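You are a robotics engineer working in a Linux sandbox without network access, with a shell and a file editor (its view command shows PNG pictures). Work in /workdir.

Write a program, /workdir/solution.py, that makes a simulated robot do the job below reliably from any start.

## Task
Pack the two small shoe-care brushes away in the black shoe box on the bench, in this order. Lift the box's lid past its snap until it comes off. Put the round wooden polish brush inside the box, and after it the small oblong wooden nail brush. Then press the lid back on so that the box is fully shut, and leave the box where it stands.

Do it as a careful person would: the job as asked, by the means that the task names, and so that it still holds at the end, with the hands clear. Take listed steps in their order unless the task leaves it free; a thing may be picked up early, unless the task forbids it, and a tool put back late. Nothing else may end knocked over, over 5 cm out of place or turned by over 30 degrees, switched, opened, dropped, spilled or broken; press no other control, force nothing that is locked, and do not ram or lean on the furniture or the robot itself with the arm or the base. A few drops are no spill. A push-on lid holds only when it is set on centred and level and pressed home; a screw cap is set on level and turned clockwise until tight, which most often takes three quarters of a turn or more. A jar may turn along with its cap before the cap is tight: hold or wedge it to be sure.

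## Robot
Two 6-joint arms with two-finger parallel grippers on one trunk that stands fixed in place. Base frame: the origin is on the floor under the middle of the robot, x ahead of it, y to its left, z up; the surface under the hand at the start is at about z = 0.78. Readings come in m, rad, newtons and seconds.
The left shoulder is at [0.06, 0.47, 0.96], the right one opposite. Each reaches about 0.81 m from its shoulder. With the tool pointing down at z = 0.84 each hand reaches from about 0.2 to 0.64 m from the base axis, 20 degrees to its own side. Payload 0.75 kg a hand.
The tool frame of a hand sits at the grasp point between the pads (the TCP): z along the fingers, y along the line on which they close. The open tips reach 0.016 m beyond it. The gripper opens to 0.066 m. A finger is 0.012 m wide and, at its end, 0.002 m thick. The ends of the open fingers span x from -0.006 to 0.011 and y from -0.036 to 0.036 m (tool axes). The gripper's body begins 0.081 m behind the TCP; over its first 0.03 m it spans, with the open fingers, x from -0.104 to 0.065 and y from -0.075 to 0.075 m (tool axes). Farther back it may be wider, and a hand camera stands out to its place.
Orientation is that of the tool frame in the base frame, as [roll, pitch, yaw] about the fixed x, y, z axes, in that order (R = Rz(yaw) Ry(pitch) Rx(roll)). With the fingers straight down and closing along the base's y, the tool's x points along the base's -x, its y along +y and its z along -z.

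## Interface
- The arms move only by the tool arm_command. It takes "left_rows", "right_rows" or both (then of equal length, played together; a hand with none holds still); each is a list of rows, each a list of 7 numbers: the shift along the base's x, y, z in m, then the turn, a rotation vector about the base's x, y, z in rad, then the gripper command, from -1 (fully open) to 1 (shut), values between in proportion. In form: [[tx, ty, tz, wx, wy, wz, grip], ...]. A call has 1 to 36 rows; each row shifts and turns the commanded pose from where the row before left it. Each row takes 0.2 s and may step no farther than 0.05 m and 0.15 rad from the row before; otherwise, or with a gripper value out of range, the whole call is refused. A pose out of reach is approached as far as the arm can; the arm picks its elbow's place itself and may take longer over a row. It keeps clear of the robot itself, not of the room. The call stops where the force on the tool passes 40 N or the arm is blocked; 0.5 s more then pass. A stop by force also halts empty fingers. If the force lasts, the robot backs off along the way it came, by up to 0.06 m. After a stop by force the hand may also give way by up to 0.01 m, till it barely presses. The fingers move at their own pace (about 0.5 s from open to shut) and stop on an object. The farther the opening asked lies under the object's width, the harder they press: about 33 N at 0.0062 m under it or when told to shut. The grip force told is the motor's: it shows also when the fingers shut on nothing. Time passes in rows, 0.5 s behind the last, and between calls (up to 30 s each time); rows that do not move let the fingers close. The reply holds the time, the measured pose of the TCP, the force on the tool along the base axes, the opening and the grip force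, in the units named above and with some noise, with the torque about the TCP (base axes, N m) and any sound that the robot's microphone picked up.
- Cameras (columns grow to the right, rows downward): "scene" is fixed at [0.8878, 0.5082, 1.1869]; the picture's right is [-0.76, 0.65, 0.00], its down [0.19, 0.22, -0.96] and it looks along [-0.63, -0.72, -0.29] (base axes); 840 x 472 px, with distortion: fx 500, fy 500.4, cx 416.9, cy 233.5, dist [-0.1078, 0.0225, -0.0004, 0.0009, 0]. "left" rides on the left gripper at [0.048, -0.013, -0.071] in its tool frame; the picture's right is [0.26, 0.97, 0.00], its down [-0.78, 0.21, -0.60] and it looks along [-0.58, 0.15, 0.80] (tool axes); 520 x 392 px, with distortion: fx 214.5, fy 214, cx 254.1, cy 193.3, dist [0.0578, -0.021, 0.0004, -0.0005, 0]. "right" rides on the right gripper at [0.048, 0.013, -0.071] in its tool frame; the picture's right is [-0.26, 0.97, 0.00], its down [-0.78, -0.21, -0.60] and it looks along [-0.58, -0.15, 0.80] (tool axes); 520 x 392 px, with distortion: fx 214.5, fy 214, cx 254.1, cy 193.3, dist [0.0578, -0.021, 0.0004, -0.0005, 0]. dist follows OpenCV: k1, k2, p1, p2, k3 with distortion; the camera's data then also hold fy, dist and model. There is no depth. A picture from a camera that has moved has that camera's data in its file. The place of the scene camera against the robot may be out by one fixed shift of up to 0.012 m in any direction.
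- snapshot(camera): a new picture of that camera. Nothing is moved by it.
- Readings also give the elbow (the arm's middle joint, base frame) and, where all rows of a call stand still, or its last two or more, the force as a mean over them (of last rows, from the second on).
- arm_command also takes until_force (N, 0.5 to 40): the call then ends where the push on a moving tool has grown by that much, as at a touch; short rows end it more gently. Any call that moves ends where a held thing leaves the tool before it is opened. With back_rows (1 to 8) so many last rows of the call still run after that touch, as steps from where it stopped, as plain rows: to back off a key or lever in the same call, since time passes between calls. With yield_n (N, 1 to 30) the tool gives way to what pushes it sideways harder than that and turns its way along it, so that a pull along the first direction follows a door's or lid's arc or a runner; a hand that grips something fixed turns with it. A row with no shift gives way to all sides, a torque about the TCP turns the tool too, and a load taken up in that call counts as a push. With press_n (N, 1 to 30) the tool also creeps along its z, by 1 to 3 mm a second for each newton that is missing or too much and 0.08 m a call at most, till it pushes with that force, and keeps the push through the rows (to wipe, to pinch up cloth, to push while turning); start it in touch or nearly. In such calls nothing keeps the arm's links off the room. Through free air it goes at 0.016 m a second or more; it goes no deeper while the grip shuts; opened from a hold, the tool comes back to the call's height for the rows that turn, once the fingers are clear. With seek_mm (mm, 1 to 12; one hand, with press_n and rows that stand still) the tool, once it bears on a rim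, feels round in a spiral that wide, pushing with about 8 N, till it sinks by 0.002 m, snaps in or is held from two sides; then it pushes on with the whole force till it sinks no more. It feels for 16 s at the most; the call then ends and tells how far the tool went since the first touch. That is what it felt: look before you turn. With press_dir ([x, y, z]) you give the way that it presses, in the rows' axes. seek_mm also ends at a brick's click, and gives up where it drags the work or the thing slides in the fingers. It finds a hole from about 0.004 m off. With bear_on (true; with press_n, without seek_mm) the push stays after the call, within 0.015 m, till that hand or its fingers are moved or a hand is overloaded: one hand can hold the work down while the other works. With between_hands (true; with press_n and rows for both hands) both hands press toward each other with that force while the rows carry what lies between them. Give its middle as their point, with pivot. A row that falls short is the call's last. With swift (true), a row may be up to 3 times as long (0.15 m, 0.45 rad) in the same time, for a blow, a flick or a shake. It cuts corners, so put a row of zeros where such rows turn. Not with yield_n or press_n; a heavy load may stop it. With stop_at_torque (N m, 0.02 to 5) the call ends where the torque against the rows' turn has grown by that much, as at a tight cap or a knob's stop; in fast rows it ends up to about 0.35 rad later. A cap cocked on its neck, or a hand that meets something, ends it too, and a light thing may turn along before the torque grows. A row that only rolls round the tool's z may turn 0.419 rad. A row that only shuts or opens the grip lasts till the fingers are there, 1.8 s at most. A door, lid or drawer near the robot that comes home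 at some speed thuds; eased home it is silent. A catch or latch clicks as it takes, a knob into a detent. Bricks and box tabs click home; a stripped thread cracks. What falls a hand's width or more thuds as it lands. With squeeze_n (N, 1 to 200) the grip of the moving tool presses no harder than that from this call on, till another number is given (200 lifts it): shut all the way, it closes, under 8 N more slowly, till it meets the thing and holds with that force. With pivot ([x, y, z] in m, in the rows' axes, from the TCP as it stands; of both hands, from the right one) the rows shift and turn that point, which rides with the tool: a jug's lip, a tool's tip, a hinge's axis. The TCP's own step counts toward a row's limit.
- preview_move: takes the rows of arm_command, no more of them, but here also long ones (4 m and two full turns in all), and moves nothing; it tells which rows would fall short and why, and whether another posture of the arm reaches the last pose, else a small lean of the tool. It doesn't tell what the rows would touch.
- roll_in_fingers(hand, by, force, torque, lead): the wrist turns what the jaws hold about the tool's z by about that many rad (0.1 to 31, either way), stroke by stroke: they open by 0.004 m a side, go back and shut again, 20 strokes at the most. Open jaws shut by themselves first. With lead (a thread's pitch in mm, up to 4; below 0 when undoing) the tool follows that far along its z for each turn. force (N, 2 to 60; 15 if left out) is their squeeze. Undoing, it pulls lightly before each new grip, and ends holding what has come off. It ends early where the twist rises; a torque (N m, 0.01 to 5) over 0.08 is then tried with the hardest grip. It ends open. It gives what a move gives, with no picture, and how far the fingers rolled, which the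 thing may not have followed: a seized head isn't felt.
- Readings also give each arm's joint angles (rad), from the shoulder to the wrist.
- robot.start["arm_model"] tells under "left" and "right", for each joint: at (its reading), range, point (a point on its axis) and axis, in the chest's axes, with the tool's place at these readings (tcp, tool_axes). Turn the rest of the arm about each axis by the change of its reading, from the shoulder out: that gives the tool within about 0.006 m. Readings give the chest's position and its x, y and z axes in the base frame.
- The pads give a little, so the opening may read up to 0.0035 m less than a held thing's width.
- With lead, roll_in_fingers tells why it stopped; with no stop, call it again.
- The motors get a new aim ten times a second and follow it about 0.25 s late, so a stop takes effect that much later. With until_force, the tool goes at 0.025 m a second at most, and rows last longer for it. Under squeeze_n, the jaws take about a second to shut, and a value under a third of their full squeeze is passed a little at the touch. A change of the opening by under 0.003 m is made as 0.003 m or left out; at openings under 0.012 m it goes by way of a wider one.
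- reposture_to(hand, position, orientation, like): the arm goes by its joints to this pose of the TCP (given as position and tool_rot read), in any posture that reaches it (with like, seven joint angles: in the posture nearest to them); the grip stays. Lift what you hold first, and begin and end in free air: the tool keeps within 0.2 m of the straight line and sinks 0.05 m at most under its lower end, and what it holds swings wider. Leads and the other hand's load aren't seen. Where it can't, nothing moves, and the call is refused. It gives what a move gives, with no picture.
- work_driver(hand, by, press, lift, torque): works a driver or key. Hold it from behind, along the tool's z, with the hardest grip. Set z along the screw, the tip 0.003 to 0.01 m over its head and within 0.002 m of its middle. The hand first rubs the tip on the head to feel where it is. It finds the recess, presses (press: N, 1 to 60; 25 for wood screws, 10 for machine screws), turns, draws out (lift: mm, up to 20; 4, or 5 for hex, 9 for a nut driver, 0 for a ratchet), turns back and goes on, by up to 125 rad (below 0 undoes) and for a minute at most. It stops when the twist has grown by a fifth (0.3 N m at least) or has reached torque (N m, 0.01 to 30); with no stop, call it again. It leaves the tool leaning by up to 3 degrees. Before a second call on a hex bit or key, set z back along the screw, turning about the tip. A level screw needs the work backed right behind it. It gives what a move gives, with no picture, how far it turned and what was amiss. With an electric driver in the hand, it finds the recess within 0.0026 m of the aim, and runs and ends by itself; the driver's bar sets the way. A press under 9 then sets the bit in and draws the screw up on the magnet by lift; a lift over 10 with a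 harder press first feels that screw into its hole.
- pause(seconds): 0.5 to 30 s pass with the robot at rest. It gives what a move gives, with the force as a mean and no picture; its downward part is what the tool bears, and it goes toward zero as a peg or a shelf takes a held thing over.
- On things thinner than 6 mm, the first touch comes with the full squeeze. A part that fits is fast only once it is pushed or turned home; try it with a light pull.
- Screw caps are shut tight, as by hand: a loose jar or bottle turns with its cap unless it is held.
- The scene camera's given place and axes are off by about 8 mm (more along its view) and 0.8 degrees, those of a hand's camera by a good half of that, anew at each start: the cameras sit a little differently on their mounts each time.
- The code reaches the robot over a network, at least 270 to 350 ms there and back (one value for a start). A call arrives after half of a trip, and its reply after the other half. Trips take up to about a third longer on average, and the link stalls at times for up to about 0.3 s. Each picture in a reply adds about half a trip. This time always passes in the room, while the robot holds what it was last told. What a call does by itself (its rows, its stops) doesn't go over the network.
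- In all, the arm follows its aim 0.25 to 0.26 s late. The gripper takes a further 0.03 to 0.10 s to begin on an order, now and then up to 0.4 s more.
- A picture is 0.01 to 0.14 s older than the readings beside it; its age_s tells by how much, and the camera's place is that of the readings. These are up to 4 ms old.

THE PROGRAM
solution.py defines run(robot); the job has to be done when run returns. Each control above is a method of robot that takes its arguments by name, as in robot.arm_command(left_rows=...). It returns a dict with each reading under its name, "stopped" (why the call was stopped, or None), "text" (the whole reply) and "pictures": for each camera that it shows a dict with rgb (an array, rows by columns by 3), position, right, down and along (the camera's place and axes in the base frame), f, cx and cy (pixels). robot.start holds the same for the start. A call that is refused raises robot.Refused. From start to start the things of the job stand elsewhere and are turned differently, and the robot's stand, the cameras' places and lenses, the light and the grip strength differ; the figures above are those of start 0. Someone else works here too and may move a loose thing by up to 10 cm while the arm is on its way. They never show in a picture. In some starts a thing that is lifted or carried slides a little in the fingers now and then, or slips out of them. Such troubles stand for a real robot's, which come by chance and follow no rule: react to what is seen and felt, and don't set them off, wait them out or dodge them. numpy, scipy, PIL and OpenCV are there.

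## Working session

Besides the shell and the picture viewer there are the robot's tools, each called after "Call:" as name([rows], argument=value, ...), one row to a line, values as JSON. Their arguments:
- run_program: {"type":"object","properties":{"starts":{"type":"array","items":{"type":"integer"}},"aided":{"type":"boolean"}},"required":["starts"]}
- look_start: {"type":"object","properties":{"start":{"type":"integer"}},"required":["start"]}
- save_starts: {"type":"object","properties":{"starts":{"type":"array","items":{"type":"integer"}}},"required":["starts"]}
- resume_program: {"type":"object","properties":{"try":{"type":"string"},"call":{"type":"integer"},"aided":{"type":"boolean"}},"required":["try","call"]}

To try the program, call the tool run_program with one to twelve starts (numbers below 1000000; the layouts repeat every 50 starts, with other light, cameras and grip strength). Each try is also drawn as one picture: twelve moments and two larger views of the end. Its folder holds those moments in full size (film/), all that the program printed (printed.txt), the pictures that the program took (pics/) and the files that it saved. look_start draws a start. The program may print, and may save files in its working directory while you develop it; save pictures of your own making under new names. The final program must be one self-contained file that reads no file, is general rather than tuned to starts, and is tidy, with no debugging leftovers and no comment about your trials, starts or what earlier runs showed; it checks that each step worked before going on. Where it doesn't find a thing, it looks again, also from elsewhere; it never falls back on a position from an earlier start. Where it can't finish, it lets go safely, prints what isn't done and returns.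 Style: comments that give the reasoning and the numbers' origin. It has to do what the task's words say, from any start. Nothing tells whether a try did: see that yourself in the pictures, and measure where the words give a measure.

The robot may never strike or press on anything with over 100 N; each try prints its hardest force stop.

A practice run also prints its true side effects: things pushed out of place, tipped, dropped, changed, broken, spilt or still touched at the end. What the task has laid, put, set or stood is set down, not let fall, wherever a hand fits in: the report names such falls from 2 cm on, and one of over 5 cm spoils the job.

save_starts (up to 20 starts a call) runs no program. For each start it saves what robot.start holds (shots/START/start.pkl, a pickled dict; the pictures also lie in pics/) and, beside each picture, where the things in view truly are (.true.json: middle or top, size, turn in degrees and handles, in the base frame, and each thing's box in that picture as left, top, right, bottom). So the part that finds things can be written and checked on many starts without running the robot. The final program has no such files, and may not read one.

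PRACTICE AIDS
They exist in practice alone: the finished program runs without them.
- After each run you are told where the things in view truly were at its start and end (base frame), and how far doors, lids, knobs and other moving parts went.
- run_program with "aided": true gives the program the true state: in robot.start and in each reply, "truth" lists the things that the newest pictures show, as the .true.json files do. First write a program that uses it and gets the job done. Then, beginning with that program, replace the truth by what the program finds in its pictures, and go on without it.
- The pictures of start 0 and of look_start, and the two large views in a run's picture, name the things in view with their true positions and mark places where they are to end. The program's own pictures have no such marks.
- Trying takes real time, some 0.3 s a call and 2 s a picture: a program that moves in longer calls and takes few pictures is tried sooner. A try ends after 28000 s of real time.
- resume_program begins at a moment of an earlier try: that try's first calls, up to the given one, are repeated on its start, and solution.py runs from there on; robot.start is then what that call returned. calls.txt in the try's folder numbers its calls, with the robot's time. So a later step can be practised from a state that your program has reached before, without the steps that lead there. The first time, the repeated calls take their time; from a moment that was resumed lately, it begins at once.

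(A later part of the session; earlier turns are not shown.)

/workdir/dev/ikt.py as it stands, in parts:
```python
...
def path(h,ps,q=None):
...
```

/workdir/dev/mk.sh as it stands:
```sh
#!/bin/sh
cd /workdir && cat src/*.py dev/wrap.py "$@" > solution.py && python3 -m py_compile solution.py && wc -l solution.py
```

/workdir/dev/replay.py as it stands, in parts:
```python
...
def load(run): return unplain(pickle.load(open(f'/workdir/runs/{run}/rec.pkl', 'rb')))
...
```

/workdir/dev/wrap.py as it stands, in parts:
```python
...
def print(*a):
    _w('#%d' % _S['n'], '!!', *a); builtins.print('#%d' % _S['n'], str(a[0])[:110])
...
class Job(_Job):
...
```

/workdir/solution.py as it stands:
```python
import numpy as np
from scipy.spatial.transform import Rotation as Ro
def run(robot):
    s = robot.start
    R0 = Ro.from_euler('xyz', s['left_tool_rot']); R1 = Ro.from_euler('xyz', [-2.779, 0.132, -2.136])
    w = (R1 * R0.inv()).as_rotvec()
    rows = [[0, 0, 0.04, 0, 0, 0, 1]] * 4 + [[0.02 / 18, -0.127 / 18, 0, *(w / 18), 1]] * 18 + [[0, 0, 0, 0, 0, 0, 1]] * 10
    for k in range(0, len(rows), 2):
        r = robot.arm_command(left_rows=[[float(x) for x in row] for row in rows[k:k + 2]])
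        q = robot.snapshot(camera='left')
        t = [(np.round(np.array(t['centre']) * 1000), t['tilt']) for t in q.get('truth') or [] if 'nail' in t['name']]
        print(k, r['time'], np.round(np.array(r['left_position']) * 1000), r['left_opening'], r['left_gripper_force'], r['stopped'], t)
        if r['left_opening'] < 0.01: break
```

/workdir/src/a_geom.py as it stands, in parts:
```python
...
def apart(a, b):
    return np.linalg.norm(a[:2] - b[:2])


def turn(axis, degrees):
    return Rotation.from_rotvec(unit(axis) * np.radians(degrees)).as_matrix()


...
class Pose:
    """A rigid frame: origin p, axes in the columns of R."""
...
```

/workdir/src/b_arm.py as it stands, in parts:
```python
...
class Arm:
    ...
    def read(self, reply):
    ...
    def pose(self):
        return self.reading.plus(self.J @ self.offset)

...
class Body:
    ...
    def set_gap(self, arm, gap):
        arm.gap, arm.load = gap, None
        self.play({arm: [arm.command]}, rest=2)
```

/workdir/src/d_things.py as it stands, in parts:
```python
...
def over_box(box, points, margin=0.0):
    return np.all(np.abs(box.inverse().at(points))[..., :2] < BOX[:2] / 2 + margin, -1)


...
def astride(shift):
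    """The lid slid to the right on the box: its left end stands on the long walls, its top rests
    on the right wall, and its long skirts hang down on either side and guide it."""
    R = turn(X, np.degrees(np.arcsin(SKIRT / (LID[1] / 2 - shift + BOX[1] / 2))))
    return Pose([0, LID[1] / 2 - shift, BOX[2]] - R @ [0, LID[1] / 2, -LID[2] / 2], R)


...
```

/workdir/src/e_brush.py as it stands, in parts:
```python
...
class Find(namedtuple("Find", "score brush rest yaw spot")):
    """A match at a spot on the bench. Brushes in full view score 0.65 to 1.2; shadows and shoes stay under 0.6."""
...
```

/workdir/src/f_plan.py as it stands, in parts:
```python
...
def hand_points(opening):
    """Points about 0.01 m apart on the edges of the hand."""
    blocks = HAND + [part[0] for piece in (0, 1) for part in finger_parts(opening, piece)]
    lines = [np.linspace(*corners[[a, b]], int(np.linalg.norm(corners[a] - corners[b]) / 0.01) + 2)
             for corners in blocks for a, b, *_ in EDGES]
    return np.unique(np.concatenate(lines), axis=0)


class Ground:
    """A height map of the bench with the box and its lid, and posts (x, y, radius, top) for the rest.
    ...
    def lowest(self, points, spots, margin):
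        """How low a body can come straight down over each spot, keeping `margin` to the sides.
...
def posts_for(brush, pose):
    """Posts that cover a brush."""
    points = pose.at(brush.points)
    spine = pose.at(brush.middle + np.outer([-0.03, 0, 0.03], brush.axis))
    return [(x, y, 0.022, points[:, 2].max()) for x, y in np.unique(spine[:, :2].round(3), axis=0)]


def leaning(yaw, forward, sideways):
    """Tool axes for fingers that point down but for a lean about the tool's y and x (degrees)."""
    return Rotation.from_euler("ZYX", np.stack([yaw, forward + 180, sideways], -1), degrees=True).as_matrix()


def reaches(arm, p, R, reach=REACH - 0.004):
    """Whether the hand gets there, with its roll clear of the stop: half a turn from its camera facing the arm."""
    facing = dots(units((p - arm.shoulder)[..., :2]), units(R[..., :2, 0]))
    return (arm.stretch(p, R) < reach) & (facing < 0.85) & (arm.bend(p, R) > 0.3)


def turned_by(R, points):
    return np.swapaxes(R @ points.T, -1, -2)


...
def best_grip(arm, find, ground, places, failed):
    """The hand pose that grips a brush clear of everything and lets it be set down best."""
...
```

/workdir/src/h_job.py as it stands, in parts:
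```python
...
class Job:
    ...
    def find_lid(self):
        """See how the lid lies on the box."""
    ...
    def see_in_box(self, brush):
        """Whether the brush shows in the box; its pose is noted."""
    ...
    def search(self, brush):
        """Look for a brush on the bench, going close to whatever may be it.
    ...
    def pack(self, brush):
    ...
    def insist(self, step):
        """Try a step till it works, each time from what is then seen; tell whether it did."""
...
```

```bash
cd /workdir; tail -3 runs/054_start2022/calls.txt; cat dev/x_slip.py; sed -n 1130,1233p old/final_b.py
```

```text
114 211.1 s snapshot
115 212.8 s arm_command
116 213.2 s snapshot


# ======== practice only: let go on purpose, to exercise the recovery
_play2 = Body.play
_F = {}
def _chain():
    f = sys._getframe(2); names = []
    while f:
        if isinstance(f.f_locals.get('self'), _Job): names.append(f.f_code.co_name)
        f = f.f_back
    return names
def _slip(self, commands, *a, **k):
    if not _F:
        rnd = np.random.default_rng(int(abs(self.robot.start['left_position'][0] * 1e4) + abs(self.robot.start['right_position'][1] * 1e7)))
        _F['lid'] = [rnd.choice(['lift_lid', 'guide_lid_down', 'guide_lid_down', 'slide_lid_aside']), 0, rnd.uniform(.4, 1)]
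        if _F['lid'][0] == 'guide_lid_down': _F['lid'][1] = rnd.integers(0, 5)
        for n in ('round', 'nail'): _F[n] = [rnd.choice(['pick', 'travel', 'travel']), 0, rnd.uniform(.15, 1)]
        builtins.print({n: (str(v[0]), int(v[1]), round(v[2], 1)) for n, v in _F.items()})
    for arm in commands:
        if arm.load and len(commands) == 1:
            n = 'lid' if arm is self.right else 'nail' if _S['job'].packed.get(ROUND) and abs(arm.opening - .035) < .002 and _S.get('brush') is NAIL else 'round'
            f = _F[n]
            if n in WHICH and f[0] == _chain()[0]:
                f[1] -= 1
                if f[1] == -1:
                    poses = commands[arm][:max(1, int(len(commands[arm]) * f[2]))]
                    _play2(self, {arm: poses})
                    _w('#%d' % _S['n'], '!! SLIP', n)
                    for g in (-1.0, 1.0):
                        self.take(self.robot.arm_command(**{arm.side + '_rows': [[0.0] * 6 + [g]] * 4}))
                    _w('#%d' % _S['n'], '   after', _tr(_ALL, True))
                    return 'the held thing left the tool'
    return _play2(self, commands, *a, **k)
Body.play = _slip
_pack = Job.pack
def _pk(self, brush):
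    _S['brush'] = brush; _pack(self, brush)
Job.pack = _pk
WHICH = ('lid', 'round', 'nail')
        """
        right, box = self.body.right, box or self.box
        root = np.pad(np.linalg.cholesky(self.covariance), ((0, 0), (0, 6)))
        views = [self.view(shot) for shot in shots]
        movers = {view: shot.J @ root[self.slots[shot.arm]] for view, shot in zip(views, shots)}
        things = [Thing(box, BOX_PART, *([] if lid or right.load else [lid_part(self.lid)]))]
        movers[things[0]] = np.eye(6)[:, [0, 1, 5]] @ root[12:]
        own = np.eye(21)[15:]
        if right.load:
            things.append(Thing(right.pose, lid_part(right.load)))
            # A lid that slides in the pinch droops and swings, but it cannot roll.
            play = np.diag([0.003, 0.006, 0.003, 0.1, 0.015, 0.06] if loose
                           else [0.001, 0.004, 0.001, 0.015, 0.01, 0.005])
            movers[things[1]] = play @ own + right.J @ root[self.slots[right]]
        elif lid:
            things.append(Thing(box * lid, LID_PART))
            play = np.diag([0.012, 0.015, 0.012, 0.07, 0.07, 0.05] if loose else [0.001] * 3 + [0.005] * 3)
            if not loose and lid is not SHUT:
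                shift = max(shift_of(lid), 0)
                play[:, 1] = (box * astride(shift + 0.015)).minus(box * astride(shift))
            movers[things[1]] = play @ own + movers[things[0]]
        fit = fit_outlines(views, things, movers)
        offsets = {arm: arm.offset + (root @ fit.state)[slot] for arm, slot in self.slots.items()}
        if right.load:
            lid = right.reading.plus(right.J @ offsets[right]).inverse() * things[1].pose * right.load
        elif lid:
            lid = things[0].pose.inverse() * things[1].pose
        return Sight(things[0].pose, lid, offsets, root @ fit.covariance @ root.T, fit.hits, fit.shares,
                     np.linalg.norm(fit.state[:15]))

    def believe(self, sight):
        self.box, self.covariance = sight.box, sight.covariance
        for arm, offset in sight.offsets.items():
            arm.offset = offset

    def look(self, shots):
        """Take over a sight in which the box's outline fits, and return it; else return None."""
        sight = self.sight(shots)
        if not sight.fits(0, 10):
            return None
        self.believe(sight)
        return sight

    def look_for_lid(self, shots, guided, loose):
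        """Like `look`, with the lid fitted from each guess; from the loose ones only in doubt.

        A loose fit can bend toward wrong edges, so it has to be far better to be believed.
        """
        def best(guesses, loose):
            return max((self.sight(shots, lid=guess, loose=loose) for guess in guesses), key=lambda it: it.merit)

        sight = best(guided, False)
        if sight.shares[1] < 0.72:
            other = best(loose, True)
            if other.fits(1, 25) and other.merit > 1.35 * sight.merit:
                sight = other
        if not sight.fits(0, 10) or sight.hits[1] < 25 or sight.shares[1] < 0.4:
            return None
        self.believe(sight)
        return sight

    def find_box(self, shots):
        """Fit the box afresh at each place where it may be, and believe the best fit if it is good."""
        self.covariance[12:], self.covariance[:, 12:] = 0, 0
        self.box_may_have_moved(0.02, 0.12)
        best = max((self.sight(shots, guess) for guess in self.guess_box(shots)), key=lambda sight: sight.merit)
        if best.hits[0] < 35 or best.shares[0] < 0.7:
            return False
        self.believe(best)
        return True

    def guess_box(self, shots):
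        """Places for the box, from where on the whole bench the lid may be: colourless, with brown round it."""
        x, y, yaw = np.mgrid[0.3:0.75:0.015, -0.45:0.45:0.015, -90:90:10].reshape(3, -1)
        inside = np.mgrid[-0.8:0.81:0.8, -0.84:0.85:0.42].reshape(2, -1).T * LID[:2] / 2
        sides = np.array([(1, 0)] * 5 + [(-1, 0)] * 5 + [(0, 1)] * 3 + [(0, -1)] * 3)
        along = np.r_[np.tile(np.linspace(-0.8, 0.8, 5), 2), np.tile([-0.7, 0, 0.7], 2)]
        outside = sides * (LID[:2] / 2 + 0.025) + np.abs(sides[:, ::-1]) * along[:, None] * LID[:2] / 2

        def turned(flat):
            return (flat @ [1, 1j]) * np.exp(1j * np.radians(yaw))[:, None]

        def placed(flat, z):
            spots = turned(flat) + (x + 1j * y)[:, None]
            return np.stack(np.broadcast_arrays(spots.real, spots.imag, z), -1)

        score = np.zeros(len(x))
        for view in map(self.view, shots):
            # Before a side that faces the camera the bench shows at its foot, else behind its top.
            to_eye = view.camera.p[:2] @ [1, 1j] - (x + 1j * y)[:, None] - turned(outside)
            z = np.where((to_eye * turned(sides).conj()).real > 0, BENCH, BENCH + BOX[2])
            for points, sign in ((placed(inside, BENCH + BOX[2]), -1), (placed(outside, z), 1)):
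                for k in range(0, len(x), 20000):
                    brown, seen = view.sample(view.brown, points[k:k + 20000])
                    # A point that disagrees tells more than one that agrees.
                    score[k:k + 20000] += np.sum(seen * (np.minimum(sign * (brown - 0.5), 0.4) * 2.5 - 0.4), 1)
        guesses = []
        for _ in range(6):
            k = score.argmax()
            guesses.append(Pose([x[k], y[k], BENCH], turn(Z, yaw[k])) * Pose(-self.lid.p * [1, 1, 0]))
            score[(np.hypot(x - x[k], y - y[k]) < 0.04) & (np.abs(yaw - yaw[k]) < 25)] = -np.inf
        return guesses
```

```bash
cd /workdir; sed -n 560,820p old/final_b.py
```

```text
            rates = np.zeros((len(points), size))
            for mover, matrix in movers.items():
                sign = np.array([mover is thing for thing in things])[owners, None] - 1.0 * (mover is view)
                rates += np.c_[outs, np.cross(points - mover.pose.p, outs)] @ matrix * sign / pixel
            searches.append((owners, rates, *edge_strengths(view, points, outs * pixel, matt, reach)))
        owners, rates, strengths, seen, wrong = map(np.concatenate, zip(*searches))
        useful = strengths.max(1) > 0.05
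        if useful.sum() < 3:
            return Fit(state, np.eye(size), *np.zeros((2, len(things))))
        if reach > 10:
            step = best_shift(rates[useful], strengths[useful], state, reach, random)
        else:
            at = strengths.argmax(1).clip(1, 2 * reach - 1)
            before, peak, after = (strengths[np.arange(len(at)), at + k] for k in (-1, 0, 1))
            offset = at - reach + (before - after) / np.minimum(2 * (before + after - 2 * peak), -1e-3)
            found = (peak > 0.1) & (peak >= before) & (peak >= after)
            step = np.zeros(size)
            for _ in range(5):
                # Neighbouring points share their errors, so each counts as 2 pixels uncertain.
                weight = found / (1 + ((offset - rates @ step) * 3 / reach) ** 2) / 2 ** 2
                information = (rates.T * weight) @ rates + np.eye(size)
                step = np.linalg.solve(information, (rates.T * weight) @ offset - state)
        state = state + step
        for mover, matrix in movers.items():
            mover.pose = starts[mover].plus(matrix @ state)
    on_edge = found & (np.abs(offset - rates @ step) < 1.5)
    hits, in_view = (np.bincount(owners, counts, len(things)) for counts in (on_edge - 2.0 * wrong, seen | on_edge))
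    return Fit(state, np.linalg.inv(information), hits.clip(0), hits.clip(0) / in_view.clip(1))


# ---------------------------------------------------------------- what the things look like

# The bench's height, and the things' measured sizes.
BENCH = 0.78
BOX = np.array([0.191, 0.311, 0.116])       # across, along, high
LID = np.array([0.199, 0.319, 0.036])
SKIRT = 0.033                               # how far the lid goes down over the rim
SHUT = Pose([0, 0, 0.102])                  # middle of the shut lid over the box's foot
BOX_PART = (cuboid(BOX, [0, 0, BOX[2] / 2]), 0.0, True)
LID_PART = (cuboid(LID), 0.004)


def over_box(box, points, margin=0.0):
    return np.all(np.abs(box.inverse().at(points))[..., :2] < BOX[:2] / 2 + margin, -1)


def lid_part(pose):
    return pose.at(LID_PART[0]), LID_PART[1]


def astride(shift):
    """The lid slid to the right on the box: its left end stands on the long walls, its top rests
    on the right wall, and its long skirts hang down on either side and guide it."""
    R = turn(X, np.degrees(np.arcsin(SKIRT / (LID[1] / 2 - shift + BOX[1] / 2))))
    return Pose([0, LID[1] / 2 - shift, BOX[2]] - R @ [0, LID[1] / 2, -LID[2] / 2], R)


def shift_of(lid):
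    """How far the lid's left end lies to the right of its place on the shut box."""
    return LID[1] / 2 - lid.at([0, LID[1] / 2, -LID[2] / 2])[1]


def lies_like(lid, pose):
    """Whether the lid's corners are all within about a third of a skirt of where that pose has them."""
    return np.linalg.norm(lid.at(LID_PART[0]) - pose.at(LID_PART[0]), axis=1).max() < 0.012


def lies_astride(lid):
    return lies_like(lid, astride(shift_of(lid)))


# Sections through a finger, fitted to its outline in the hand cameras: z, then the range of
# x, then the range of y beyond half the opening (tool axes).
FINGER = [(0.016, -0.0002, 0.0092, 0.0, 0.002), (-0.02, -0.0126, 0.0166, 0.0033, 0.0172),
          (-0.065, -0.027, 0.030, 0.005, 0.034)]


def finger_parts(opening, piece):
    sections = FINGER[piece:piece + 2]
    return [(np.array([[sections[k][1 + i], side * (opening / 2 + sections[k][3 + j]), sections[k][0]]
                       for i, j, k in SIDES]), 0.0) for side in (-1, 1)]


def span(x, y, z):
    return np.array([[x[i], y[j], z[k]] for i, j, k in SIDES])


# The hand behind the fingers (tool axes): rail, camera, housing, wrist.
HAND = [span((-0.025, 0.025), (-0.075, 0.075), (-0.076, -0.095)),
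        span((0.025, 0.065), (-0.026, 0.026), (-0.069, -0.09)),
        span((-0.106, -0.05), (-0.03, 0.03), (-0.083, -0.11)),
        span((-0.03, 0.03), (-0.03, 0.03), (-0.095, -0.16))]
BRUSH_IN_HAND = span((-0.05, 0.055), (-0.02, 0.02), (-0.005, 0.05))


# ---------------------------------------------------------------- finding the brushes

def rings(profile, stretch=(0.0, 0.0)):
    """Points on rings (height, radius), each pulled apart by `stretch` into a rounded oblong."""
    angles = (np.arange(16) + 0.5) * np.pi / 8
    ways = np.c_[np.cos(angles), np.sin(angles)]
    return np.concatenate([np.c_[ways * radius + np.sign(ways) * stretch, np.full(16, z)] for z, radius in profile])


class Brush:
    """A brush: convex pieces of wood, its bristles, its long axis, and the ways it can rest.

    Each way is given as a tilt, the points at which it can then be gripped, its width there, and
    the turn (degrees) after which it looks the same again.
    """

    def __init__(self, name, wood, bristles, axis, ways):
        self.name, self.wood, self.bristles, self.axis = name, wood, bristles, axis
        self.points = np.concatenate([*wood, bristles])
        self.middle = np.array([0, 0, self.points[:, 2].max() / 2])
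        self.rests = [Rest(Pose(-R @ self.middle * [1, 1, 0] - Z * (self.points @ R[2]).min(), R), *rest)
                      for R, *rest in ways]
        # For trying its fit among other things: some of its points, and more along its sides.
        self.probes = np.r_[self.points[::3], self.points[::7] * [0.35, 1, 1]]


Rest = namedtuple("Rest", "pose grips width period")
# The profiles are fitted to the brushes' outlines in close pictures.
ROUND = Brush("round polish brush",
              [rings([(0.019, 0.022), (0.027, 0.022), (0.032, 0.0115)]),
               rings([(0.036, 0.0115), (0.052, 0.0165), (0.061, 0.011)])],
              rings([(0.0, 0.020), (0.019, 0.019)]), Z,
              [(np.eye(3), [(0, 0, 0.049)], 0.033, 1), (turn(Y, 95), [(0.003, 0, 0.022)], 0.044, 360)])
NAIL = Brush("nail brush",
             [rings([(0.016, 0.009), (0.019, 0.010), (0.031, 0.010), (0.034, 0.007)], (0.0375, 0.008))],
             rings([(0.0, 0.005), (0.015, 0.005)], (0.034, 0.008)), X,
             [(turn(X, roll), [(x, 0, z) for x in (0, -0.014, 0.014, -0.024, 0.024, -0.031, 0.031)], 0.036, period)
              for roll, z, period in ((0, 0.021, 180), (77, 0.017, 360), (180, 0.022, 180))])
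# What a brush is matched as: its kind, how it rests, and its heading in steps of 20 degrees.
SHAPES = [(brush, rest, yaw) for brush in (ROUND, NAIL) for rest in brush.rests for yaw in range(0, rest.period, 20)]
# These few do for a first search: on its side or back, the nail brush looks much as it does upright.
ROUGH = [(brush, rest, yaw) for brush, rest, yaw in SHAPES
         if rest is brush.rests[0] or (brush is ROUND and yaw % 60 == 0)]
GRAIN = 0.002       # m a pixel in a close-up


class Find(namedtuple("Find", "score brush rest yaw spot")):
    """A match at a spot on the bench. Brushes in full view score 0.65 to 1.2; shadows and shoes stay under 0.6."""

    @property
    def pose(self):
        return Pose(self.spot, turn(Z, self.yaw)) * self.rest.pose

    @property
    def middle(self):
        return self.pose.at(self.brush.middle)

    def visible(self, view):
        return view.sample(view.brown, self.pose.at(self.brush.points)[None])[1].mean()


def silhouette(view, brush, pose):
    """Masks of the brush's wood and of its bristles, as far as the wood leaves them in view."""
    wood, bristles = np.zeros((2, *view.free.shape), np.uint8)
    pieces = [(piece, 1) for piece in brush.wood] + [(brush.bristles, 0)]
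    # From the far piece to the near one, so that each covers what lies behind it.
    for piece, is_wood in sorted(pieces, key=lambda it: -np.linalg.norm(pose.at(it[0].mean(0)) - view.camera.p)):
        corners = cv2.convexHull(np.rint(view.pixels(pose.at(piece)) * 16).astype(np.int32))
        cv2.fillConvexPoly(wood, corners, is_wood, shift=4)
        cv2.fillConvexPoly(bristles, corners, 1 - is_wood, shift=4)
    return wood, bristles


def close_up(view, point, half):
    """What the camera would show if aimed at the point: GRAIN m a pixel there, `half` pixels each way."""
    camera = Pose(view.camera.p, tool_axes(point - view.camera.p, view.camera.R[:, 1]))
    f = np.linalg.norm(point - camera.p) / GRAIN
    v, u = np.mgrid[-half:half + 1, -half:half + 1] / f
    rgb, seen = view.sample(view.rgb, camera.at(np.dstack([u, v, np.ones_like(u)])))
    close = View(dict(rgb=rgb, f=f, cx=half, cy=half, full_red=view.full_red), camera)
    close.free = seen.astype(np.uint8)
    return close


def slopes(image):
    """Gradients as complex numbers. Squared, they are the same whichever side of an edge is lighter."""
    return (cv2.Sobel(image, cv2.CV_32F, 1, 0) + 1j * cv2.Sobel(image, cv2.CV_32F, 0, 1)) / 8


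def cues(view, in_box):
    """Maps of edges (two), of what is neither wood nor ground, of wood's tint, and of bristles."""
    red, green, blue = np.moveaxis(view.rgb, -1, 0)
    light, saturation = np.log(red + green + 20), 1 - blue / (red + 5)
    # Wood whose red is overexposed comes out pale, and of any hue.
    glaring = red > 0.94 * view.full_red
    brown = np.clip((red - blue - 6) / np.where(glaring, 15, 0.15 * red + 8) - 0.6, 0, 1)
    ground = (brown == 1) & (view.free > 0)
    if ground.sum() < 300:
        return np.zeros((5, *red.shape), np.float32)
    # The brushes' wood is yellower than the bench, and redder than the card, by about 0.08 in hue.
    off = (view.hue - np.median(view.hue[ground])) * (-1 if in_box else 1)
    foreign = np.maximum(1 - brown, np.clip(np.abs(off) / 0.1 - 2.5, 0, 1) * ~glaring)
    tint = np.clip(off / 0.06, 0, 1) * (1 - foreign)
    dark = np.clip((np.median(light[ground]) - light - 0.45) / 0.6, 0, 1)
    # Less their blurred copy, the pictures lose the soft edges of shadows. Each slope is given
    # in units of what the bench's grain makes.
    edges = [slopes(image - 0.8 * cv2.GaussianBlur(image, (0, 0), 3)) * gain
             for image, gain in ((light, 80), (view.hue, 200 * brown), (saturation, 200))]
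    edge = sum(e * e for e in edges) / (sum(np.abs(e) ** 2 for e in edges) + 1)
    return np.float32([edge.real, edge.imag, foreign, tint, 2 * np.maximum(dark, foreign) - 1]) * view.free


def template(view, find):
    """Weights for the maps of `cues` where a brush would show, and their upper left corner."""
    masks = silhouette(view, find.brush, find.pose)
    x, y, width, height = cv2.boundingRect(masks[0] | masks[1])
    x, y = max(x - 5, 0), max(y - 5, 0)
    wood, bristles = (cv2.GaussianBlur(np.float32(mask[y:y + height + 10, x:x + width + 10]), (0, 0), 0.8)
                      for mask in masks)
    own = wood + bristles
    around = cv2.dilate(own, np.ones((9, 9))) - cv2.dilate(own, np.ones((3, 3)))
    outer, inner = slopes(own), slopes(bristles)
    edge = np.where(np.abs(outer) > np.abs(inner), outer, inner) ** 2
    totals = np.abs(edge).sum(), bristles.sum() + 0.1 * wood.sum(), wood.sum(), around.sum()
    edge, bristles, wood, around = (part / max(total, 1) for part, total in zip((edge, bristles, wood, around), totals))
    # The outline counts most, since it is the same in any light.
    return np.float32([edge.real, edge.imag, -0.4 * (wood + around), 0.35 * (wood - around),
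                       0.15 * (bristles - bristles.sum() * wood)]), x, y


def match(view, in_box, spot, shapes, reach):
    """The shape that fits best within `reach` m of the spot, as measured across the line of sight."""
    reach = int(reach / GRAIN)
    view = close_up(view, spot + 0.02 * Z, reach + 33)
    maps, finds = cues(view, in_box), []
    for shape in shapes:
        find = Find(0, *shape, spot)
        weights, x, y = template(view, find)
        left, top = max(x - reach, 0), max(y - reach, 0)
        window = maps[:, top:y + weights.shape[1] + reach, left:x + weights.shape[2] + reach]
        scores = sum(cv2.matchTemplate(*pair, cv2.TM_CCORR) for pair in zip(window, weights))
        _, score, _, (u, v) = cv2.minMaxLoc(scores)
        found = view.on_level(view.pixels(find.middle) + [u + left - x, v + top - y], find.middle[2])
        # A brush stands on its bristles unless another pose fits clearly better.
        finds.append(Find(score - 0.15 * (find.rest is not find.brush.rests[0]), *shape, spot + found[0] - find.middle))
    return max(finds, key=lambda find: find.score)


def follow(view, in_box, find, reach):
    """Match a brush anew near where it was found, ever more finely."""
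    for step in (8, 3, 1.5):
        find = match(view, in_box, find.spot, [(find.brush, find.rest, find.yaw + k * step) for k in (0, -1, 1)], reach)
        reach = 0.008
    return find


def find_brushes(view, in_box, allowed):
    """Search the view tile by tile for brushes, at the points for which `allowed` holds."""
    view = copy.copy(view)
    pixels = np.mgrid[20:view.free.shape[1]:48, 28:view.free.shape[0]:48].reshape(2, -1).T
    ground = cv2.dilate(view.free & (view.brown > 0.5), np.ones((21, 21)))[pixels[:, 1], pixels[:, 0]]
    points = view.on_level(pixels[ground > 0], BENCH + 0.02)
    ranges = np.linalg.norm(points - view.camera.p, axis=1)
    tiles = [k for k, point in enumerate(points) if ranges[k] < 0.6 and allowed(point, 0.04)]
    rough, finds = {}, []
    for _ in range(4 if tiles else 0):
```

```bash
cd /workdir; cat > dev/x_res.py <<'EOF'

# practice only: go on from a moment at which the lid lies aside and the round brush is in
_init = Job.__init__
def _i(self, robot):
    _init(self, robot)
    self.body.sounds = "pop"; self.been_off = True; self.eyes.lid = astride(ASIDE)
    self.left.gap = FULL_OPENING
    self.body.set_gap(self.left, FULL_OPENING)
Job.__init__ = _i
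def _work(self):
    for step in (lambda: self.find_lid(), lambda: self.see_in_box(ROUND), lambda: self.pack(NAIL), self.close_box):
        print('step', self.insist(step))
    self.insist(self.leave)
Job.work = _work
EOF
sh dev/mk.sh dev/x_res.py
```

```text
1947 solution.py
```

Call:
resume_program(try="054_start2022", call=116, aided=true)

```text
start 2022: the program ran to its end; ended at 214 s after 0 calls; force stops 0; side effects: sole brush was dropped, not set down; nail brush was let fall 18 cm into its place; picture: runs/055_start2022/film.png
truly, at the start (base frame, m): shoe box middle [0.46, -0.05, 0.838], turned -90.0 degrees; round polish brush middle [0.482, 0.343, 0.811], turned 179.0 degrees; nail brush middle [0.477, 0.231, 0.797], turned -58.0 degrees; box lid middle [0.46, -0.05, 0.882], turned -90.0 degrees
truly, at the end (base frame, m): shoe box middle [0.464, -0.053, 0.838], turned -91.0 degrees; round polish brush middle [0.451, 0.008, 0.815], turned 83.0 degrees; nail brush middle [0.522, 0.147, 0.797], turned 166.0 degrees; box lid middle [0.462, -0.188, 0.885], turned -91.0 degrees; crumb of dried mud middle [0.515, -0.72, 0.786], turned -50.0 degrees; crumb of dried mud middle [0.527, -0.769, 0.785], turned -10.0 degrees; black school shoe middle [0.611, 0.437, 0.822], turned -89.0 degrees; crumb of dried mud middle [0.506, -0.797, 0.787], turned 30.0 degrees; black polish lid middle [0.805, 0.27, 0.799], turned -90.0 degrees; black polish tin middle [0.805, 0.27, 0.79], turned -90.0 degrees
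CRASH .eyes = Eyes(self.body)
                ~~~~^^^^^^^^^^^
  File "solution.py", line 1049, in __init__
    self.given = {arm: arm.reading.inverse() * camera_frame(pictures[arm.side]) for arm in body.arms}
                                                            ~~~~~~~~^^^^^^^^^^
KeyError: 'right'
```

```bash
cd /workdir; cat >> dev/x_res.py <<'EOF'
_run0 = run
def run(robot):
    robot.start.setdefault('pictures', {})
    for side in ('left', 'right'):
        robot.start['pictures'][side] = robot.snapshot(camera=side)['pictures'][side]
    _run0(robot)
EOF
sh dev/mk.sh dev/x_res.py
```

```text
1953 solution.py
```

Call:
resume_program(try="054_start2022", call=115, aided=true)

```text
start 2022: the program ran to its end; ended at 360 s after 59 calls; force stops 0; side effects: none; picture: runs/056_start2022/film.png
truly, at the start (base frame, m): shoe box middle [0.46, -0.05, 0.838], turned -90.0 degrees; round polish brush middle [0.482, 0.343, 0.811], turned 179.0 degrees; nail brush middle [0.477, 0.231, 0.797], turned -58.0 degrees; box lid middle [0.46, -0.05, 0.882], turned -90.0 degrees
truly, at the end (base frame, m): shoe box middle [0.464, -0.053, 0.838], turned -91.0 degrees; round polish brush middle [0.451, 0.008, 0.815], turned 83.0 degrees; nail brush middle [0.522, 0.034, 0.801], turned 88.0 degrees; box lid middle [0.462, -0.188, 0.885], turned -91.0 degrees; crumb of dried mud middle [0.515, -0.72, 0.786], turned -50.0 degrees; crumb of dried mud middle [0.527, -0.769, 0.785], turned -10.0 degrees; crumb of dried mud middle [0.506, -0.797, 0.787], turned 30.0 degrees
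truly, parts that move: left bench drawer slides from 0 (shut) to 320 (open) mm: 0 at the start, 0 to 0 on the way, 0 at the end
#10 step
#12 step
#26 Setback: stopped in row 4 (left hand): the held thing left the tool
#32 Setback: the nail brush is not where it was
#54 step
CRASH p))
                  ~~~~~~~~~~~^^^^^^
  File "solution.py", line 1785, in insist
    step()
    ~~~~^^
  File "solution.py", line 1601, in close_box
    way = self.box.inverse().at(self.stand.p)[1]
                                ^^^^^^^^^^^^
AttributeError: 'NoneType' object has no attribute 'p'
```

```bash
cd /workdir
cat dev/env.py; cat dev/p7.py; nproc
```

```text
import glob,pickle,json,sys,time,os
exec(''.join(open(f).read() for f in sorted(glob.glob('/workdir/src/*.py'))))
np.set_printoptions(precision=3,suppress=True,linewidth=200)
def show(ims,cols,sc=1,path='/workdir/dev/o.png'):
    h=max(i.shape[0] for i in ims); w=max(i.shape[1] for i in ims)
    ims=[np.pad(i,((0,h-i.shape[0]),(0,w-i.shape[1]),(0,0))) for i in ims]
    while len(ims)%cols: ims.append(ims[0]*0)
    o=np.vstack([np.hstack(ims[i:i+cols]) for i in range(0,len(ims),cols)])
    cv2.imwrite(path,cv2.resize(o,None,fx=sc,fy=sc,interpolation=cv2.INTER_AREA if sc<1 else cv2.INTER_CUBIC))
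def bgr(rgb,g=0.7,text=''):
    im=np.ascontiguousarray((255*(np.clip(rgb,0,255)[...,::-1]/255.)**g).astype(np.uint8))
    cv2.putText(im,text,(4,14),0,0.5,(0,255,255),1); return im
def dotsat(im,uv,c=(0,255,0),r=1):
    for u in uv: cv2.circle(im,(int(round(u[0]*4)),int(round(u[1]*4))),int(r*4),c,-1,cv2.LINE_AA,2)
# planner on random far layouts: planned falls
exec(open('/workdir/dev/env.py').read())
if len(sys.argv)>3: exec(open(sys.argv[3]).read())
def desc(h):
    z=h.R[:,2]; return '%s l%2.0f'%(np.round(h.p*1000).astype(int),np.degrees(np.arccos(-z[2])))
lid=astride(.13); st=pickle.load(open(f'shots/15/start.pkl','rb')); arm=Arm('left',st)
rng=np.random.default_rng(int(sys.argv[1])); out=[]
for k in range(int(sys.argv[2])):
    bx=[(.51,-.1),(.46,-.15),(.51,-.15)][k%3]; box=Pose([bx[0]+.004+rng.normal()*.004,bx[1]+.003+rng.normal()*.004,BENCH],turn(Z,rng.normal()*1.5))
    while True:
        r=np.array([rng.uniform(.5,.64),rng.uniform(.05,.25),BENCH]); n=np.array([rng.uniform(.28,.57),rng.uniform(.07,.29),BENCH])
        if apart(r,n)>.11 and not over_box(box,r,.045) and not over_box(box,n,.065): break
    F={ROUND:Find(1,ROUND,ROUND.rests[0],0,r),NAIL:Find(1,NAIL,NAIL.rests[0],rng.uniform(0,180),n)}
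    if k==1: F[NAIL]=Find(1,NAIL,NAIL.rests[0],125,np.array([.354,.089,BENCH]))
    o='%s'%(bx,); bench=posts_for(NAIL,F[NAIL].pose); inside=[]; falls=[]; t=time.time()
    for B in (ROUND,NAIL):
        P=Places(arm,Ground(box,lid,inside,BOX[2]),F[B].rest.width+.013); h=best_grip(arm,F[B],Ground(box,lid,bench),P,[])
        if h is None: o+=' NONE'; falls.append(99); continue
        held=h.inverse()*F[B].pose; pl=P.best(B,held); bp=pl*held; falls.append(1000*(bp.at(B.middle)[2]-.783-B.middle[2]))
        o+=' | grip l%2.0f off%2.0f at %s t%2.0f fall %2.0f'%(np.degrees(np.arccos(-h.R[2,2])),1000*np.linalg.norm((h.at(PAD)-F[B].pose.p)[:2]),desc(box.inverse()*pl),np.degrees(np.arccos(min(1,bp.R[2,2]))),falls[-1])
        inside=posts_for(B,Pose([*bp.at(B.middle)[:2],.783])); bench=[]
    d=F[NAIL].spot[:2]-[.06,.47]
    if os.environ.get('V') or falls[1]>35: print(o,'reach %.2f axis %.0f'%(np.linalg.norm(d),abs((F[NAIL].yaw-np.degrees(np.arctan2(d[1],d[0]))+90)%180-90)),'%.0fs'%(time.time()-t))
    out.append(falls)
out=np.array(out); print('round',np.round(np.sort(out[:,0])).astype(int)); print('nail',np.round(np.sort(out[:,1])).astype(int))
2
```

```bash
cd /workdir; cat > dev/mv.py <<'EOF'
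import re,glob,numpy as np
for f in sorted(glob.glob('/workdir/runs/*/log.txt')):
    last={}; box=None
    for l in open(f):
        m=re.search(r' box\[(-?\d+) (-?\d+)',l)
        if m: box=(int(m[1]),int(m[2]))
        for n,x,y,z,yaw,t in re.findall(r' (round|nail)\[(-?\d+) (-?\d+) (-?\d+) y(-?\d+) t(-?\d+)',l):
            p=np.array([int(x),int(y),int(z),int(yaw)])
            if n in last and abs(p[2]-last[n][2])<=1 and p[2] in (811,797) and np.linalg.norm((p-last[n])[:2])>15 and abs(p[3]-last[n][3])<3:
                print(f.split('/')[-2],n,last[n][:2],p[:2],'d %.0f'%np.linalg.norm((p-last[n])[:2]),'reach %.0f -> %.0f'%(np.hypot(last[n][0]-60,last[n][1]-470),np.hypot(p[0]-60,p[1]-470)),'box',box)
            last[n]=p
EOF
python3 dev/mv.py; ls runs/*/log.txt | wc -l
```

```text
023_start7 round [506 293] [477 284] d 30 reach 480 -> 457 box (465, -50)
023_start8 nail [344 159] [300 104] d 70 reach 421 -> 438 box (467, -99)
023_start8 nail [300 104] [287  88] d 21 reach 438 -> 444 box (467, -99)
024_start103 nail [378 241] [365 256] d 20 reach 392 -> 373 box (460, -100)
026_start6 round [575 170] [510 162] d 65 reach 596 -> 545 box (512, -95)
026_start6 round [510 162] [481 158] d 29 reach 545 -> 524 box (512, -95)
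028_start15 round [619 138] [666 104] d 58 reach 650 -> 708 box (466, -97)
028_start15 round [666 104] [683  92] d 21 reach 708 -> 729 box (466, -97)
028_start7 round [556 244] [553 220] d 24 reach 545 -> 553 box (468, -45)
030_start103 round [652 141] [669 156] d 23 reach 677 -> 685 box (464, -98)
030_start15 round [619 138] [619 198] d 60 reach 650 -> 622 box (467, -98)
030_start15 round [619 198] [619 234] d 36 reach 622 -> 607 box (467, -98)
031_start105 round [586 233] [592 290] d 57 reach 577 -> 562 box (514, -99)
031_start119 round [562  51] [498  51] d 64 reach 654 -> 606 box (464, -152)
031_start119 round [498  51] [469  52] d 29 reach 606 -> 585 box (464, -152)
031_start154 round [702 183] [719 179] d 17 reach 703 -> 720 box (469, -50)
036_start203 nail [384 182] [387 147] d 35 reach 433 -> 460 box (467, -103)
036_start251 nail [268 145] [313 178] d 56 reach 386 -> 386 box (465, -47)
036_start251 nail [313 178] [339 197] d 32 reach 386 -> 390 box (465, -47)
036_start258 round [575 146] [618 116] d 52 reach 608 -> 661 box (468, -93)
037_start200 round [628 119] [654 108] d 28 reach 668 -> 696 box (510, -102)
037_start207 round [565 310] [615 288] d 55 reach 530 -> 584 box (468, -50)
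037_start208 round [621 108] [646  86] d 33 reach 668 -> 701 box (472, -98)
038_start215 round [684 137] [718 136] d 34 reach 707 -> 738 box (468, -98)
038_start216 round [442 209] [428 227] d 23 reach 463 -> 441 box (471, -100)
039_start207 nail [422 333] [431 355] d 24 reach 387 -> 388 box (468, -58)
046_start1049 round [597 193] [616 219] d 32 reach 604 -> 610 box (463, -153)
046_start44 nail [382 187] [322 193] d 60 reach 429 -> 381 box (518, -100)
046_start49 round [563 145] [503 144] d 60 reach 599 -> 550 box (465, -144)
047_start119 nail [309  49] [282  23] d 37 reach 489 -> 499 box (462, -154)
051_start2022 nail [477 231] [488 281] d 51 reach 481 -> 468 box (468, -52)
168
```

```bash
cd /workdir; cat > dev/q1.py <<'EOF'
exec(open('/workdir/dev/env.py').read())
st=pickle.load(open(f'/workdir/shots/15/start.pkl','rb')); arm=Arm('left',st)
box=Pose([.517,-.091,BENCH],turn(Z,-1)); lid=astride(.13); G=Ground(box,lid,[])
rng=np.random.default_rng(0); N=60000
ang=rng.uniform([0,-65,-35],[360,45,35],(N,3)); R=leaning(*ang.T)
pts=hand_points(.057)
for spot in ([.657,.077],[.657,.04],[.657,.0],[.68,.07],[.70,.08],[.64,.09],[.70,.12],[.72,.15],[.74,.17]):
    g=np.array([*spot,BENCH+.049]); p=g-R@PAD
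    ok=np.flatnonzero(reaches(arm,p,R)); o='%s reach %.3f n %d'%(spot,np.hypot(spot[0]-.06,spot[1]-.47),len(ok))
    if len(ok):
        P=turned_by(R[ok],pts)
        for m in (.004,.01):
            good=np.ones(len(ok),bool)
            for back,up in ((0,0),(.025,.02),(.055,.02)):
                q=p[ok]+up*Z-back*R[ok][:,:,2]; good&=G.lowest(P,q[:,:2],m)<q[:,2]
            a=ang[ok][good]; o+=' | m%.3f %d'%(m,good.sum())
            if good.any(): k=(np.abs(a[:,1])+3*np.abs(a[:,2])).argmin(); o+=' best %s'%np.round(a[k])
    print(o)
EOF
python3 dev/q1.py
```

```text
[0.657, 0.077] reach 0.715 n 1917 | m0.004 192 best [293. -57.  -1.] | m0.010 21 best [251. -20. -34.]
[0.657, 0.04] reach 0.736 n 731 | m0.004 0 | m0.010 0
[0.657, 0.0] reach 0.760 n 23 | m0.004 0 | m0.010 0
[0.68, 0.07] reach 0.738 n 662 | m0.004 37 best [303. -59.   3.] | m0.010 2 best [336. -53.  30.]
[0.7, 0.08] reach 0.749 n 239 | m0.004 23 best [310. -57.  -0.] | m0.010 9 best [310. -57.  -0.]
[0.64, 0.09] reach 0.693 n 3839 | m0.004 1172 best [298. -39.   1.] | m0.010 549 best [285. -54.   1.]
[0.7, 0.12] reach 0.729 n 1032 | m0.004 795 best [323. -45.   0.] | m0.010 703 best [323. -45.   0.]
[0.72, 0.15] reach 0.733 n 818 | m0.004 816 best [328. -47.   0.] | m0.010 812 best [328. -47.   0.]
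[0.74, 0.17] reach 0.743 n 416 | m0.004 416 best [336. -49.  -0.] | m0.010 416 best [336. -49.  -0.]
```

```bash
cd /workdir; cat > dev/lay.py <<'EOF'
import glob,json,numpy as np
LAY=[]
for k in range(20):
    T={}
    for f in glob.glob(f'/workdir/shots/{k}/pics/*.true.json'):
        d=json.load(open(f))
        for t in (d if isinstance(d,list) else d['things']): T[t['name']]=t
    g=lambda n:(np.array(T[n].get('centre',T[n].get('middle'))),T[n]['yaw'])
    try: LAY.append([g('shoe box'),g('round polish brush'),g('nail brush')])
    except KeyError as e: pass
if __name__=='__main__':
    for l in LAY: print([(list(p[:2]),y) for p,y in l])
EOF
python3 dev/lay.py | sed 's/np.float64//g'
```

```text
[([(0.51), (-0.1)], -90.0), ([(0.572), (0.146)], 137.0), ([(0.475), (0.135)], 118.0)]
[([(0.46), (-0.05)], -90.0), ([(0.542), (0.164)], 27.0), ([(0.268), (0.145)], 22.0)]
[([(0.46), (-0.1)], -90.0), ([(0.579), (0.183)], -55.0), ([(0.299), (0.2)], 173.0)]
[([(0.46), (-0.1)], -90.0), ([(0.607), (0.101)], -43.0), ([(0.378), (0.241)], -130.0)]
[([(0.46), (-0.05)], -90.0), ([(0.646), (0.196)], -56.0), ([(0.437), (0.291)], -82.0)]
[([(0.51), (-0.1)], -90.0), ([(0.586), (0.233)], 57.0), ([(0.34), (0.21)], -31.0)]
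[([(0.51), (-0.1)], -90.0), ([(0.575), (0.17)], 170.0), ([(0.367), (0.073)], 69.0)]
[([(0.46), (-0.05)], -90.0), ([(0.565), (0.31)], -26.0), ([(0.4), (0.277)], 147.0)]
[([(0.46), (-0.1)], -90.0), ([(0.575), (0.146)], 146.0), ([(0.344), (0.159)], -160.0)]
[([(0.46), (-0.05)], -90.0), ([(0.517), (0.193)], -172.0), ([(0.358), (0.251)], -81.0)]
[([(0.46), (-0.1)], -90.0), ([(0.568), (0.212)], 108.0), ([(0.496), (0.119)], 1.0)]
[([(0.46), (-0.1)], -90.0), ([(0.589), (0.212)], -110.0), ([(0.435), (0.273)], 89.0)]
[([(0.46), (-0.05)], -90.0), ([(0.626), (0.158)], -107.0), ([(0.305), (0.202)], -180.0)]
[([(0.46), (-0.15)], -90.0), ([(0.505), (0.221)], -42.0), ([(0.528), (0.106)], -107.0)]
[([(0.51), (-0.15)], -90.0), ([(0.605), (0.058)], 24.0), ([(0.572), (0.17)], -169.0)]
[([(0.46), (-0.1)], -90.0), ([(0.619), (0.138)], 152.0), ([(0.379), (0.211)], -96.0)]
[([(0.46), (-0.1)], -90.0), ([(0.484), (0.155)], -153.0), ([(0.369), (0.194)], -52.0)]
[([(0.51), (-0.1)], -90.0), ([(0.637), (0.165)], 93.0), ([(0.501), (0.193)], 92.0)]
[([(0.46), (-0.05)], -90.0), ([(0.536), (0.15)], -44.0), ([(0.305), (0.255)], -107.0)]
[([(0.46), (-0.15)], -90.0), ([(0.565), (0.051)], 3.0), ([(0.353), (0.089)], -53.0)]
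```

```bash
cd /workdir; cat > dev/q2.py <<'EOF'
# moved brushes: which can be gripped by the planner
exec(open('/workdir/dev/env.py').read()); sys.path.insert(0,'/workdir/dev'); from lay import LAY
st=pickle.load(open(f'/workdir/shots/15/start.pkl','rb')); arm=Arm('left',st); lid=astride(.13)
class P0:
    varied=None
    def costs(s,*a): return np.zeros(1),
rng=np.random.default_rng(1); n=0; bad=[]; t=time.time()
while n<int(sys.argv[1]):
    b,r,nl=LAY[rng.integers(20)]; box=Pose([b[0][0]+.005,b[0][1]+.004,BENCH]); which=rng.integers(2)
    F=[Find(1,ROUND,ROUND.rests[0],0,np.r_[r[0][:2],BENCH]),Find(1,NAIL,NAIL.rests[0],nl[1],np.r_[nl[0][:2],BENCH])]
    a=rng.uniform(0,6.283); f=F[which]._replace(spot=F[which].spot+rng.uniform(.03,.1)*np.array([np.cos(a),np.sin(a),0]))
    if apart(f.spot,arm.shoulder)>.745 or over_box(box,f.pose.at(f.brush.points),.015).any() or f.spot[0]<.25: continue
    if which==0 and apart(f.spot,F[1].spot)<.07: continue
    n+=1
    posts=posts_for(NAIL,F[1].pose) if which==0 else []
    g=None
    for skew in (0,-30,30):
        ff=f._replace(yaw=f.yaw+skew,rest=f.rest._replace(grips=f.rest.grips[:1])) if skew else f
        g=best_grip(arm,ff,Ground(box,lid,posts),P0(),[])
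        if g or which==0: break
    if not g: bad.append((which,box,f,posts)); print(f.brush.name[:5],np.round(f.spot[:2]*1000),'rel',np.round((f.spot-box.p)[:2]*1000-BOX[:2]*500),'yaw',f.yaw,'reach %.3f'%apart(f.spot,arm.shoulder))
print(len(bad),'of',n,time.time()-t)
pickle.dump([(w,b.p,f.spot,f.yaw,p) for w,b,f,p in bad],open('/tmp/bad.pkl','wb'))
EOF
python3 dev/q2.py 600
```

```text
round [598.   2.] rel [38. -7.] yaw 0 reach 0.713
round [607.  87.] rel [ 46. -22.] yaw 0 reach 0.667
2 of 600 121.04414892196655
```

```bash
cd /workdir; cat > dev/q3.py <<'EOF'
# brushes fallen into the box: which can be gripped at all
exec(open('/workdir/dev/env.py').read())
st=pickle.load(open(f'/workdir/shots/15/start.pkl','rb')); arms=[Arm('left',st),Arm('right',st)]; lid=astride(.13)
rng=np.random.default_rng(1)
def feasible(arm,f,G,pad=.007,N=6000,m=.004):
    axis=f.pose.R@f.brush.axis; h=np.degrees(np.arctan2(axis[1],axis[0]))
    yaw=rng.uniform(0,360,N) if abs(axis[2])>.9 else h+180*rng.integers(0,2,N)+rng.uniform(-SK,SK,N)
    R=leaning(yaw,rng.uniform(-55,45,N),rng.uniform(-22,22,N))
    g=f.pose.at(np.array(f.rest.grips)[rng.integers(0,len(f.rest.grips),N)]); p=g-R@[.004,0,pad]
    ok=np.flatnonzero(reaches(arm,p,R))
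    if not len(ok): return 0
    P=turned_by(R[ok],hand_points(f.rest.width+.02))
    return (G.lowest(P,p[ok,:2],m)<p[ok,2]).sum()
SK=float(sys.argv[1])
for bx in [(.46,-.05),(.46,-.1),(.51,-.1),(.46,-.15),(.51,-.15)]:
    box=Pose([bx[0]+.004,bx[1]+.002,BENCH]); G=Ground(box,lid,[],around=BOX[2]); o=str(bx)
    for B,rest in ((NAIL,0),(ROUND,0),(ROUND,1)):
        res=[]
        while len(res)<25:
            f=Find(1,B,B.rests[rest],rng.uniform(0,360),box.at([rng.uniform(-.09,.09),rng.uniform(.03,.15),WALL]))
            if not over_box(box,f.pose.at(B.points),-WALL).all(): continue
            res.append([feasible(a,f,G)>0 for a in arms])
        res=np.array(res); o+=' | %s%d L%.0f R%.0f any%.0f'%(B.name[:4],rest,*(100*res.mean(0)),100*res.any(1).mean())
    print(o,flush=True)
EOF
time python3 dev/q3.py 0 & time python3 dev/q3.py 25 > /tmp/q3b.txt; wait; cat /tmp/q3b.txt
```

```text
(0.46, -0.05) | nail0 L0 R0 any0 | roun0 L60 R0 any60 | roun1 L0 R0 any0
(0.46, -0.1) | nail0 L0 R0 any0 | roun0 L20 R20 any36 | roun1 L0 R0 any0
(0.51, -0.1) | nail0 L0 R0 any0 | roun0 L0 R0 any0 | roun1 L0 R0 any0
(0.46, -0.15) | nail0 L0 R4 any4 | roun0 L0 R44 any44 | roun1 L0 R0 any0
(0.51, -0.15) | nail0 L0 R0 any0 | roun0 L0 R16 any16 | roun1 L0 R0 any0
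(0.46, -0.05) | nail0 L0 R0 any0 | roun0 L60 R0 any60 | roun1 L4 R0 any4
(0.46, -0.1) | nail0 L0 R0 any0 | roun0 L20 R20 any36 | roun1 L0 R0 any0
(0.51, -0.1) | nail0 L0 R0 any0 | roun0 L0 R0 any0 | roun1 L0 R0 any0
(0.46, -0.15) | nail0 L0 R4 any4 | roun0 L0 R44 any44 | roun1 L0 R0 any0
(0.51, -0.15) | nail0 L0 R0 any0 | roun0 L0 R16 any16 | roun1 L0 R0 any0
real	0m18.345s
user	0m16.353s
sys	0m0.690s

real	0m20.292s
user	0m16.236s
sys	0m0.:00s
```

```bash
cd /workdir; sed -e 's/p=g-R@\[.004,0,pad\]/g[:,2]=BENCH+WALL+f.pose.at(f.brush.wood[-1])[:,2].max()-f.spot[2]-DEPTH; p=g-R@[.004,0,.016]/' -e 's/^SK=.*/SK=float(sys.argv[1]); DEPTH=float(sys.argv[2])/' dev/q3.py > dev/q4.py; python3 dev/q4.py 20 0.010 & python3 dev/q4.py 20 0.014 > /tmp/q3b.txt; wait; echo; cat /tmp/q3b.txt
```

```text
(0.46, -0.05) | nail0 L16 R0 any16 | roun0 L72 R0 any72 | roun1 L4 R0 any4
(0.46, -0.1) | nail0 L0 R4 any4 | roun0 L36 R24 any48 | roun1 L0 R4 any4
(0.51, -0.1) | nail0 L0 R0 any0 | roun0 L0 R0 any0 | roun1 L0 R0 any0
(0.46, -0.15) | nail0 L0 R8 any8 | roun0 L0 R64 any64 | roun1 L0 R8 any8
(0.51, -0.15) | nail0 L0 R0 any0 | roun0 L0 R24 any24 | roun1 L0 R4 any4

(0.46, -0.05) | nail0 L12 R0 any12 | roun0 L72 R0 any72 | roun1 L4 R0 any4
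(0.46, -0.1) | nail0 L0 R4 any4 | roun0 L28 R24 any40 | roun1 L0 R4 any4
(0.51, -0.1) | nail0 L0 R0 any0 | roun0 L0 R0 any0 | roun1 L0 R0 any0
(0.46, -0.15) | nail0 L0 R4 any4 | roun0 L0 R56 any56 | roun1 L0 R8 any8
(0.51, -0.15) | nail0 L0 R0 any0 | roun0 L0 R12 any12 | roun1 L0 R0 any0
```

```bash
cd /workdir; cat > dev/q5.py <<'EOF'
exec(open('/workdir/dev/env.py').read())
st=pickle.load(open(f'/workdir/shots/15/start.pkl','rb')); arm=Arm('left',st); lid=astride(.13)
pts=hand_points(.057)
def grid(y,f,s): return np.array(list(itertools.product(y,f,s)),float)
A0=grid(range(0,360,20),range(-50,31,10),(-20,-12,0,12,20)); A1=grid(range(0,360,10),range(-55,31,5),range(-30,31,6))
R0,R1=leaning(*A0.T),leaning(*A1.T)
def count(G,spot,R,z,hov=True):
    p=np.array([*spot,BENCH+z])-R@PAD; ok=np.flatnonzero(reaches(arm,p,R))
    if not len(ok): return 0
    P=turned_by(R[ok],pts); good=np.ones(len(ok),bool)
    for back,up in ((0,0),(.025,.02),(.055,.02))[:3 if hov else 1]:
        q=p[ok]+up*Z-back*R[ok][:,:,2]; good&=G.lowest(P,q[:,:2],.004)<q[:,2]
    return good.sum()
out=[]
for ry in np.arange(.04,-.101,-.015):
    o='%4.0f '%(ry*1000)
    for bx in [(.465,-.046),(.465,-.096),(.515,-.096),(.465,-.146),(.515,-.146)]:
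        box=Pose([*bx,BENCH]); G=Ground(box,lid,[])
        for rx in np.arange(.035,.111,.012):
            s=box.p[:2]+BOX[:2]/2+[rx,ry]
            o+=' ' if apart(s,arm.shoulder)>.745 else '#' if count(G,s,R0,.049) else 'd' if count(G,s,R1,.049) else 's' if count(G,s,R1,.054) else 'h' if count(G,s,R1,.054,False) else '.'
        o+=' | '
    print(o,flush=True)
EOF
time python3 dev/q5.py
```

```text
  40 ####### | ####### | ######  | ####### | ###     | 
  25 ####### | ####### | #####   | ######  | ##      | 
  10 ####### | ####### | dddd    | d####   | .       | 
  -5 ####### | dd##### | ...     | ..dd    |         | 
 -20 dd##### | ...dddd | ..      | ...     |         | 
 -35 ...dddd | ......  | .       | ..      |         | 
 -50 ......d | .....   | .       | .       |         | 
 -65 ....... | ....    |         |         |         | 
 -80 ......  | ...     |         |         |         | 
 -95 .....   | .       |         |         |         | 
real	0m3.402s
user	0m2.783s
sys	0m0.188s
```

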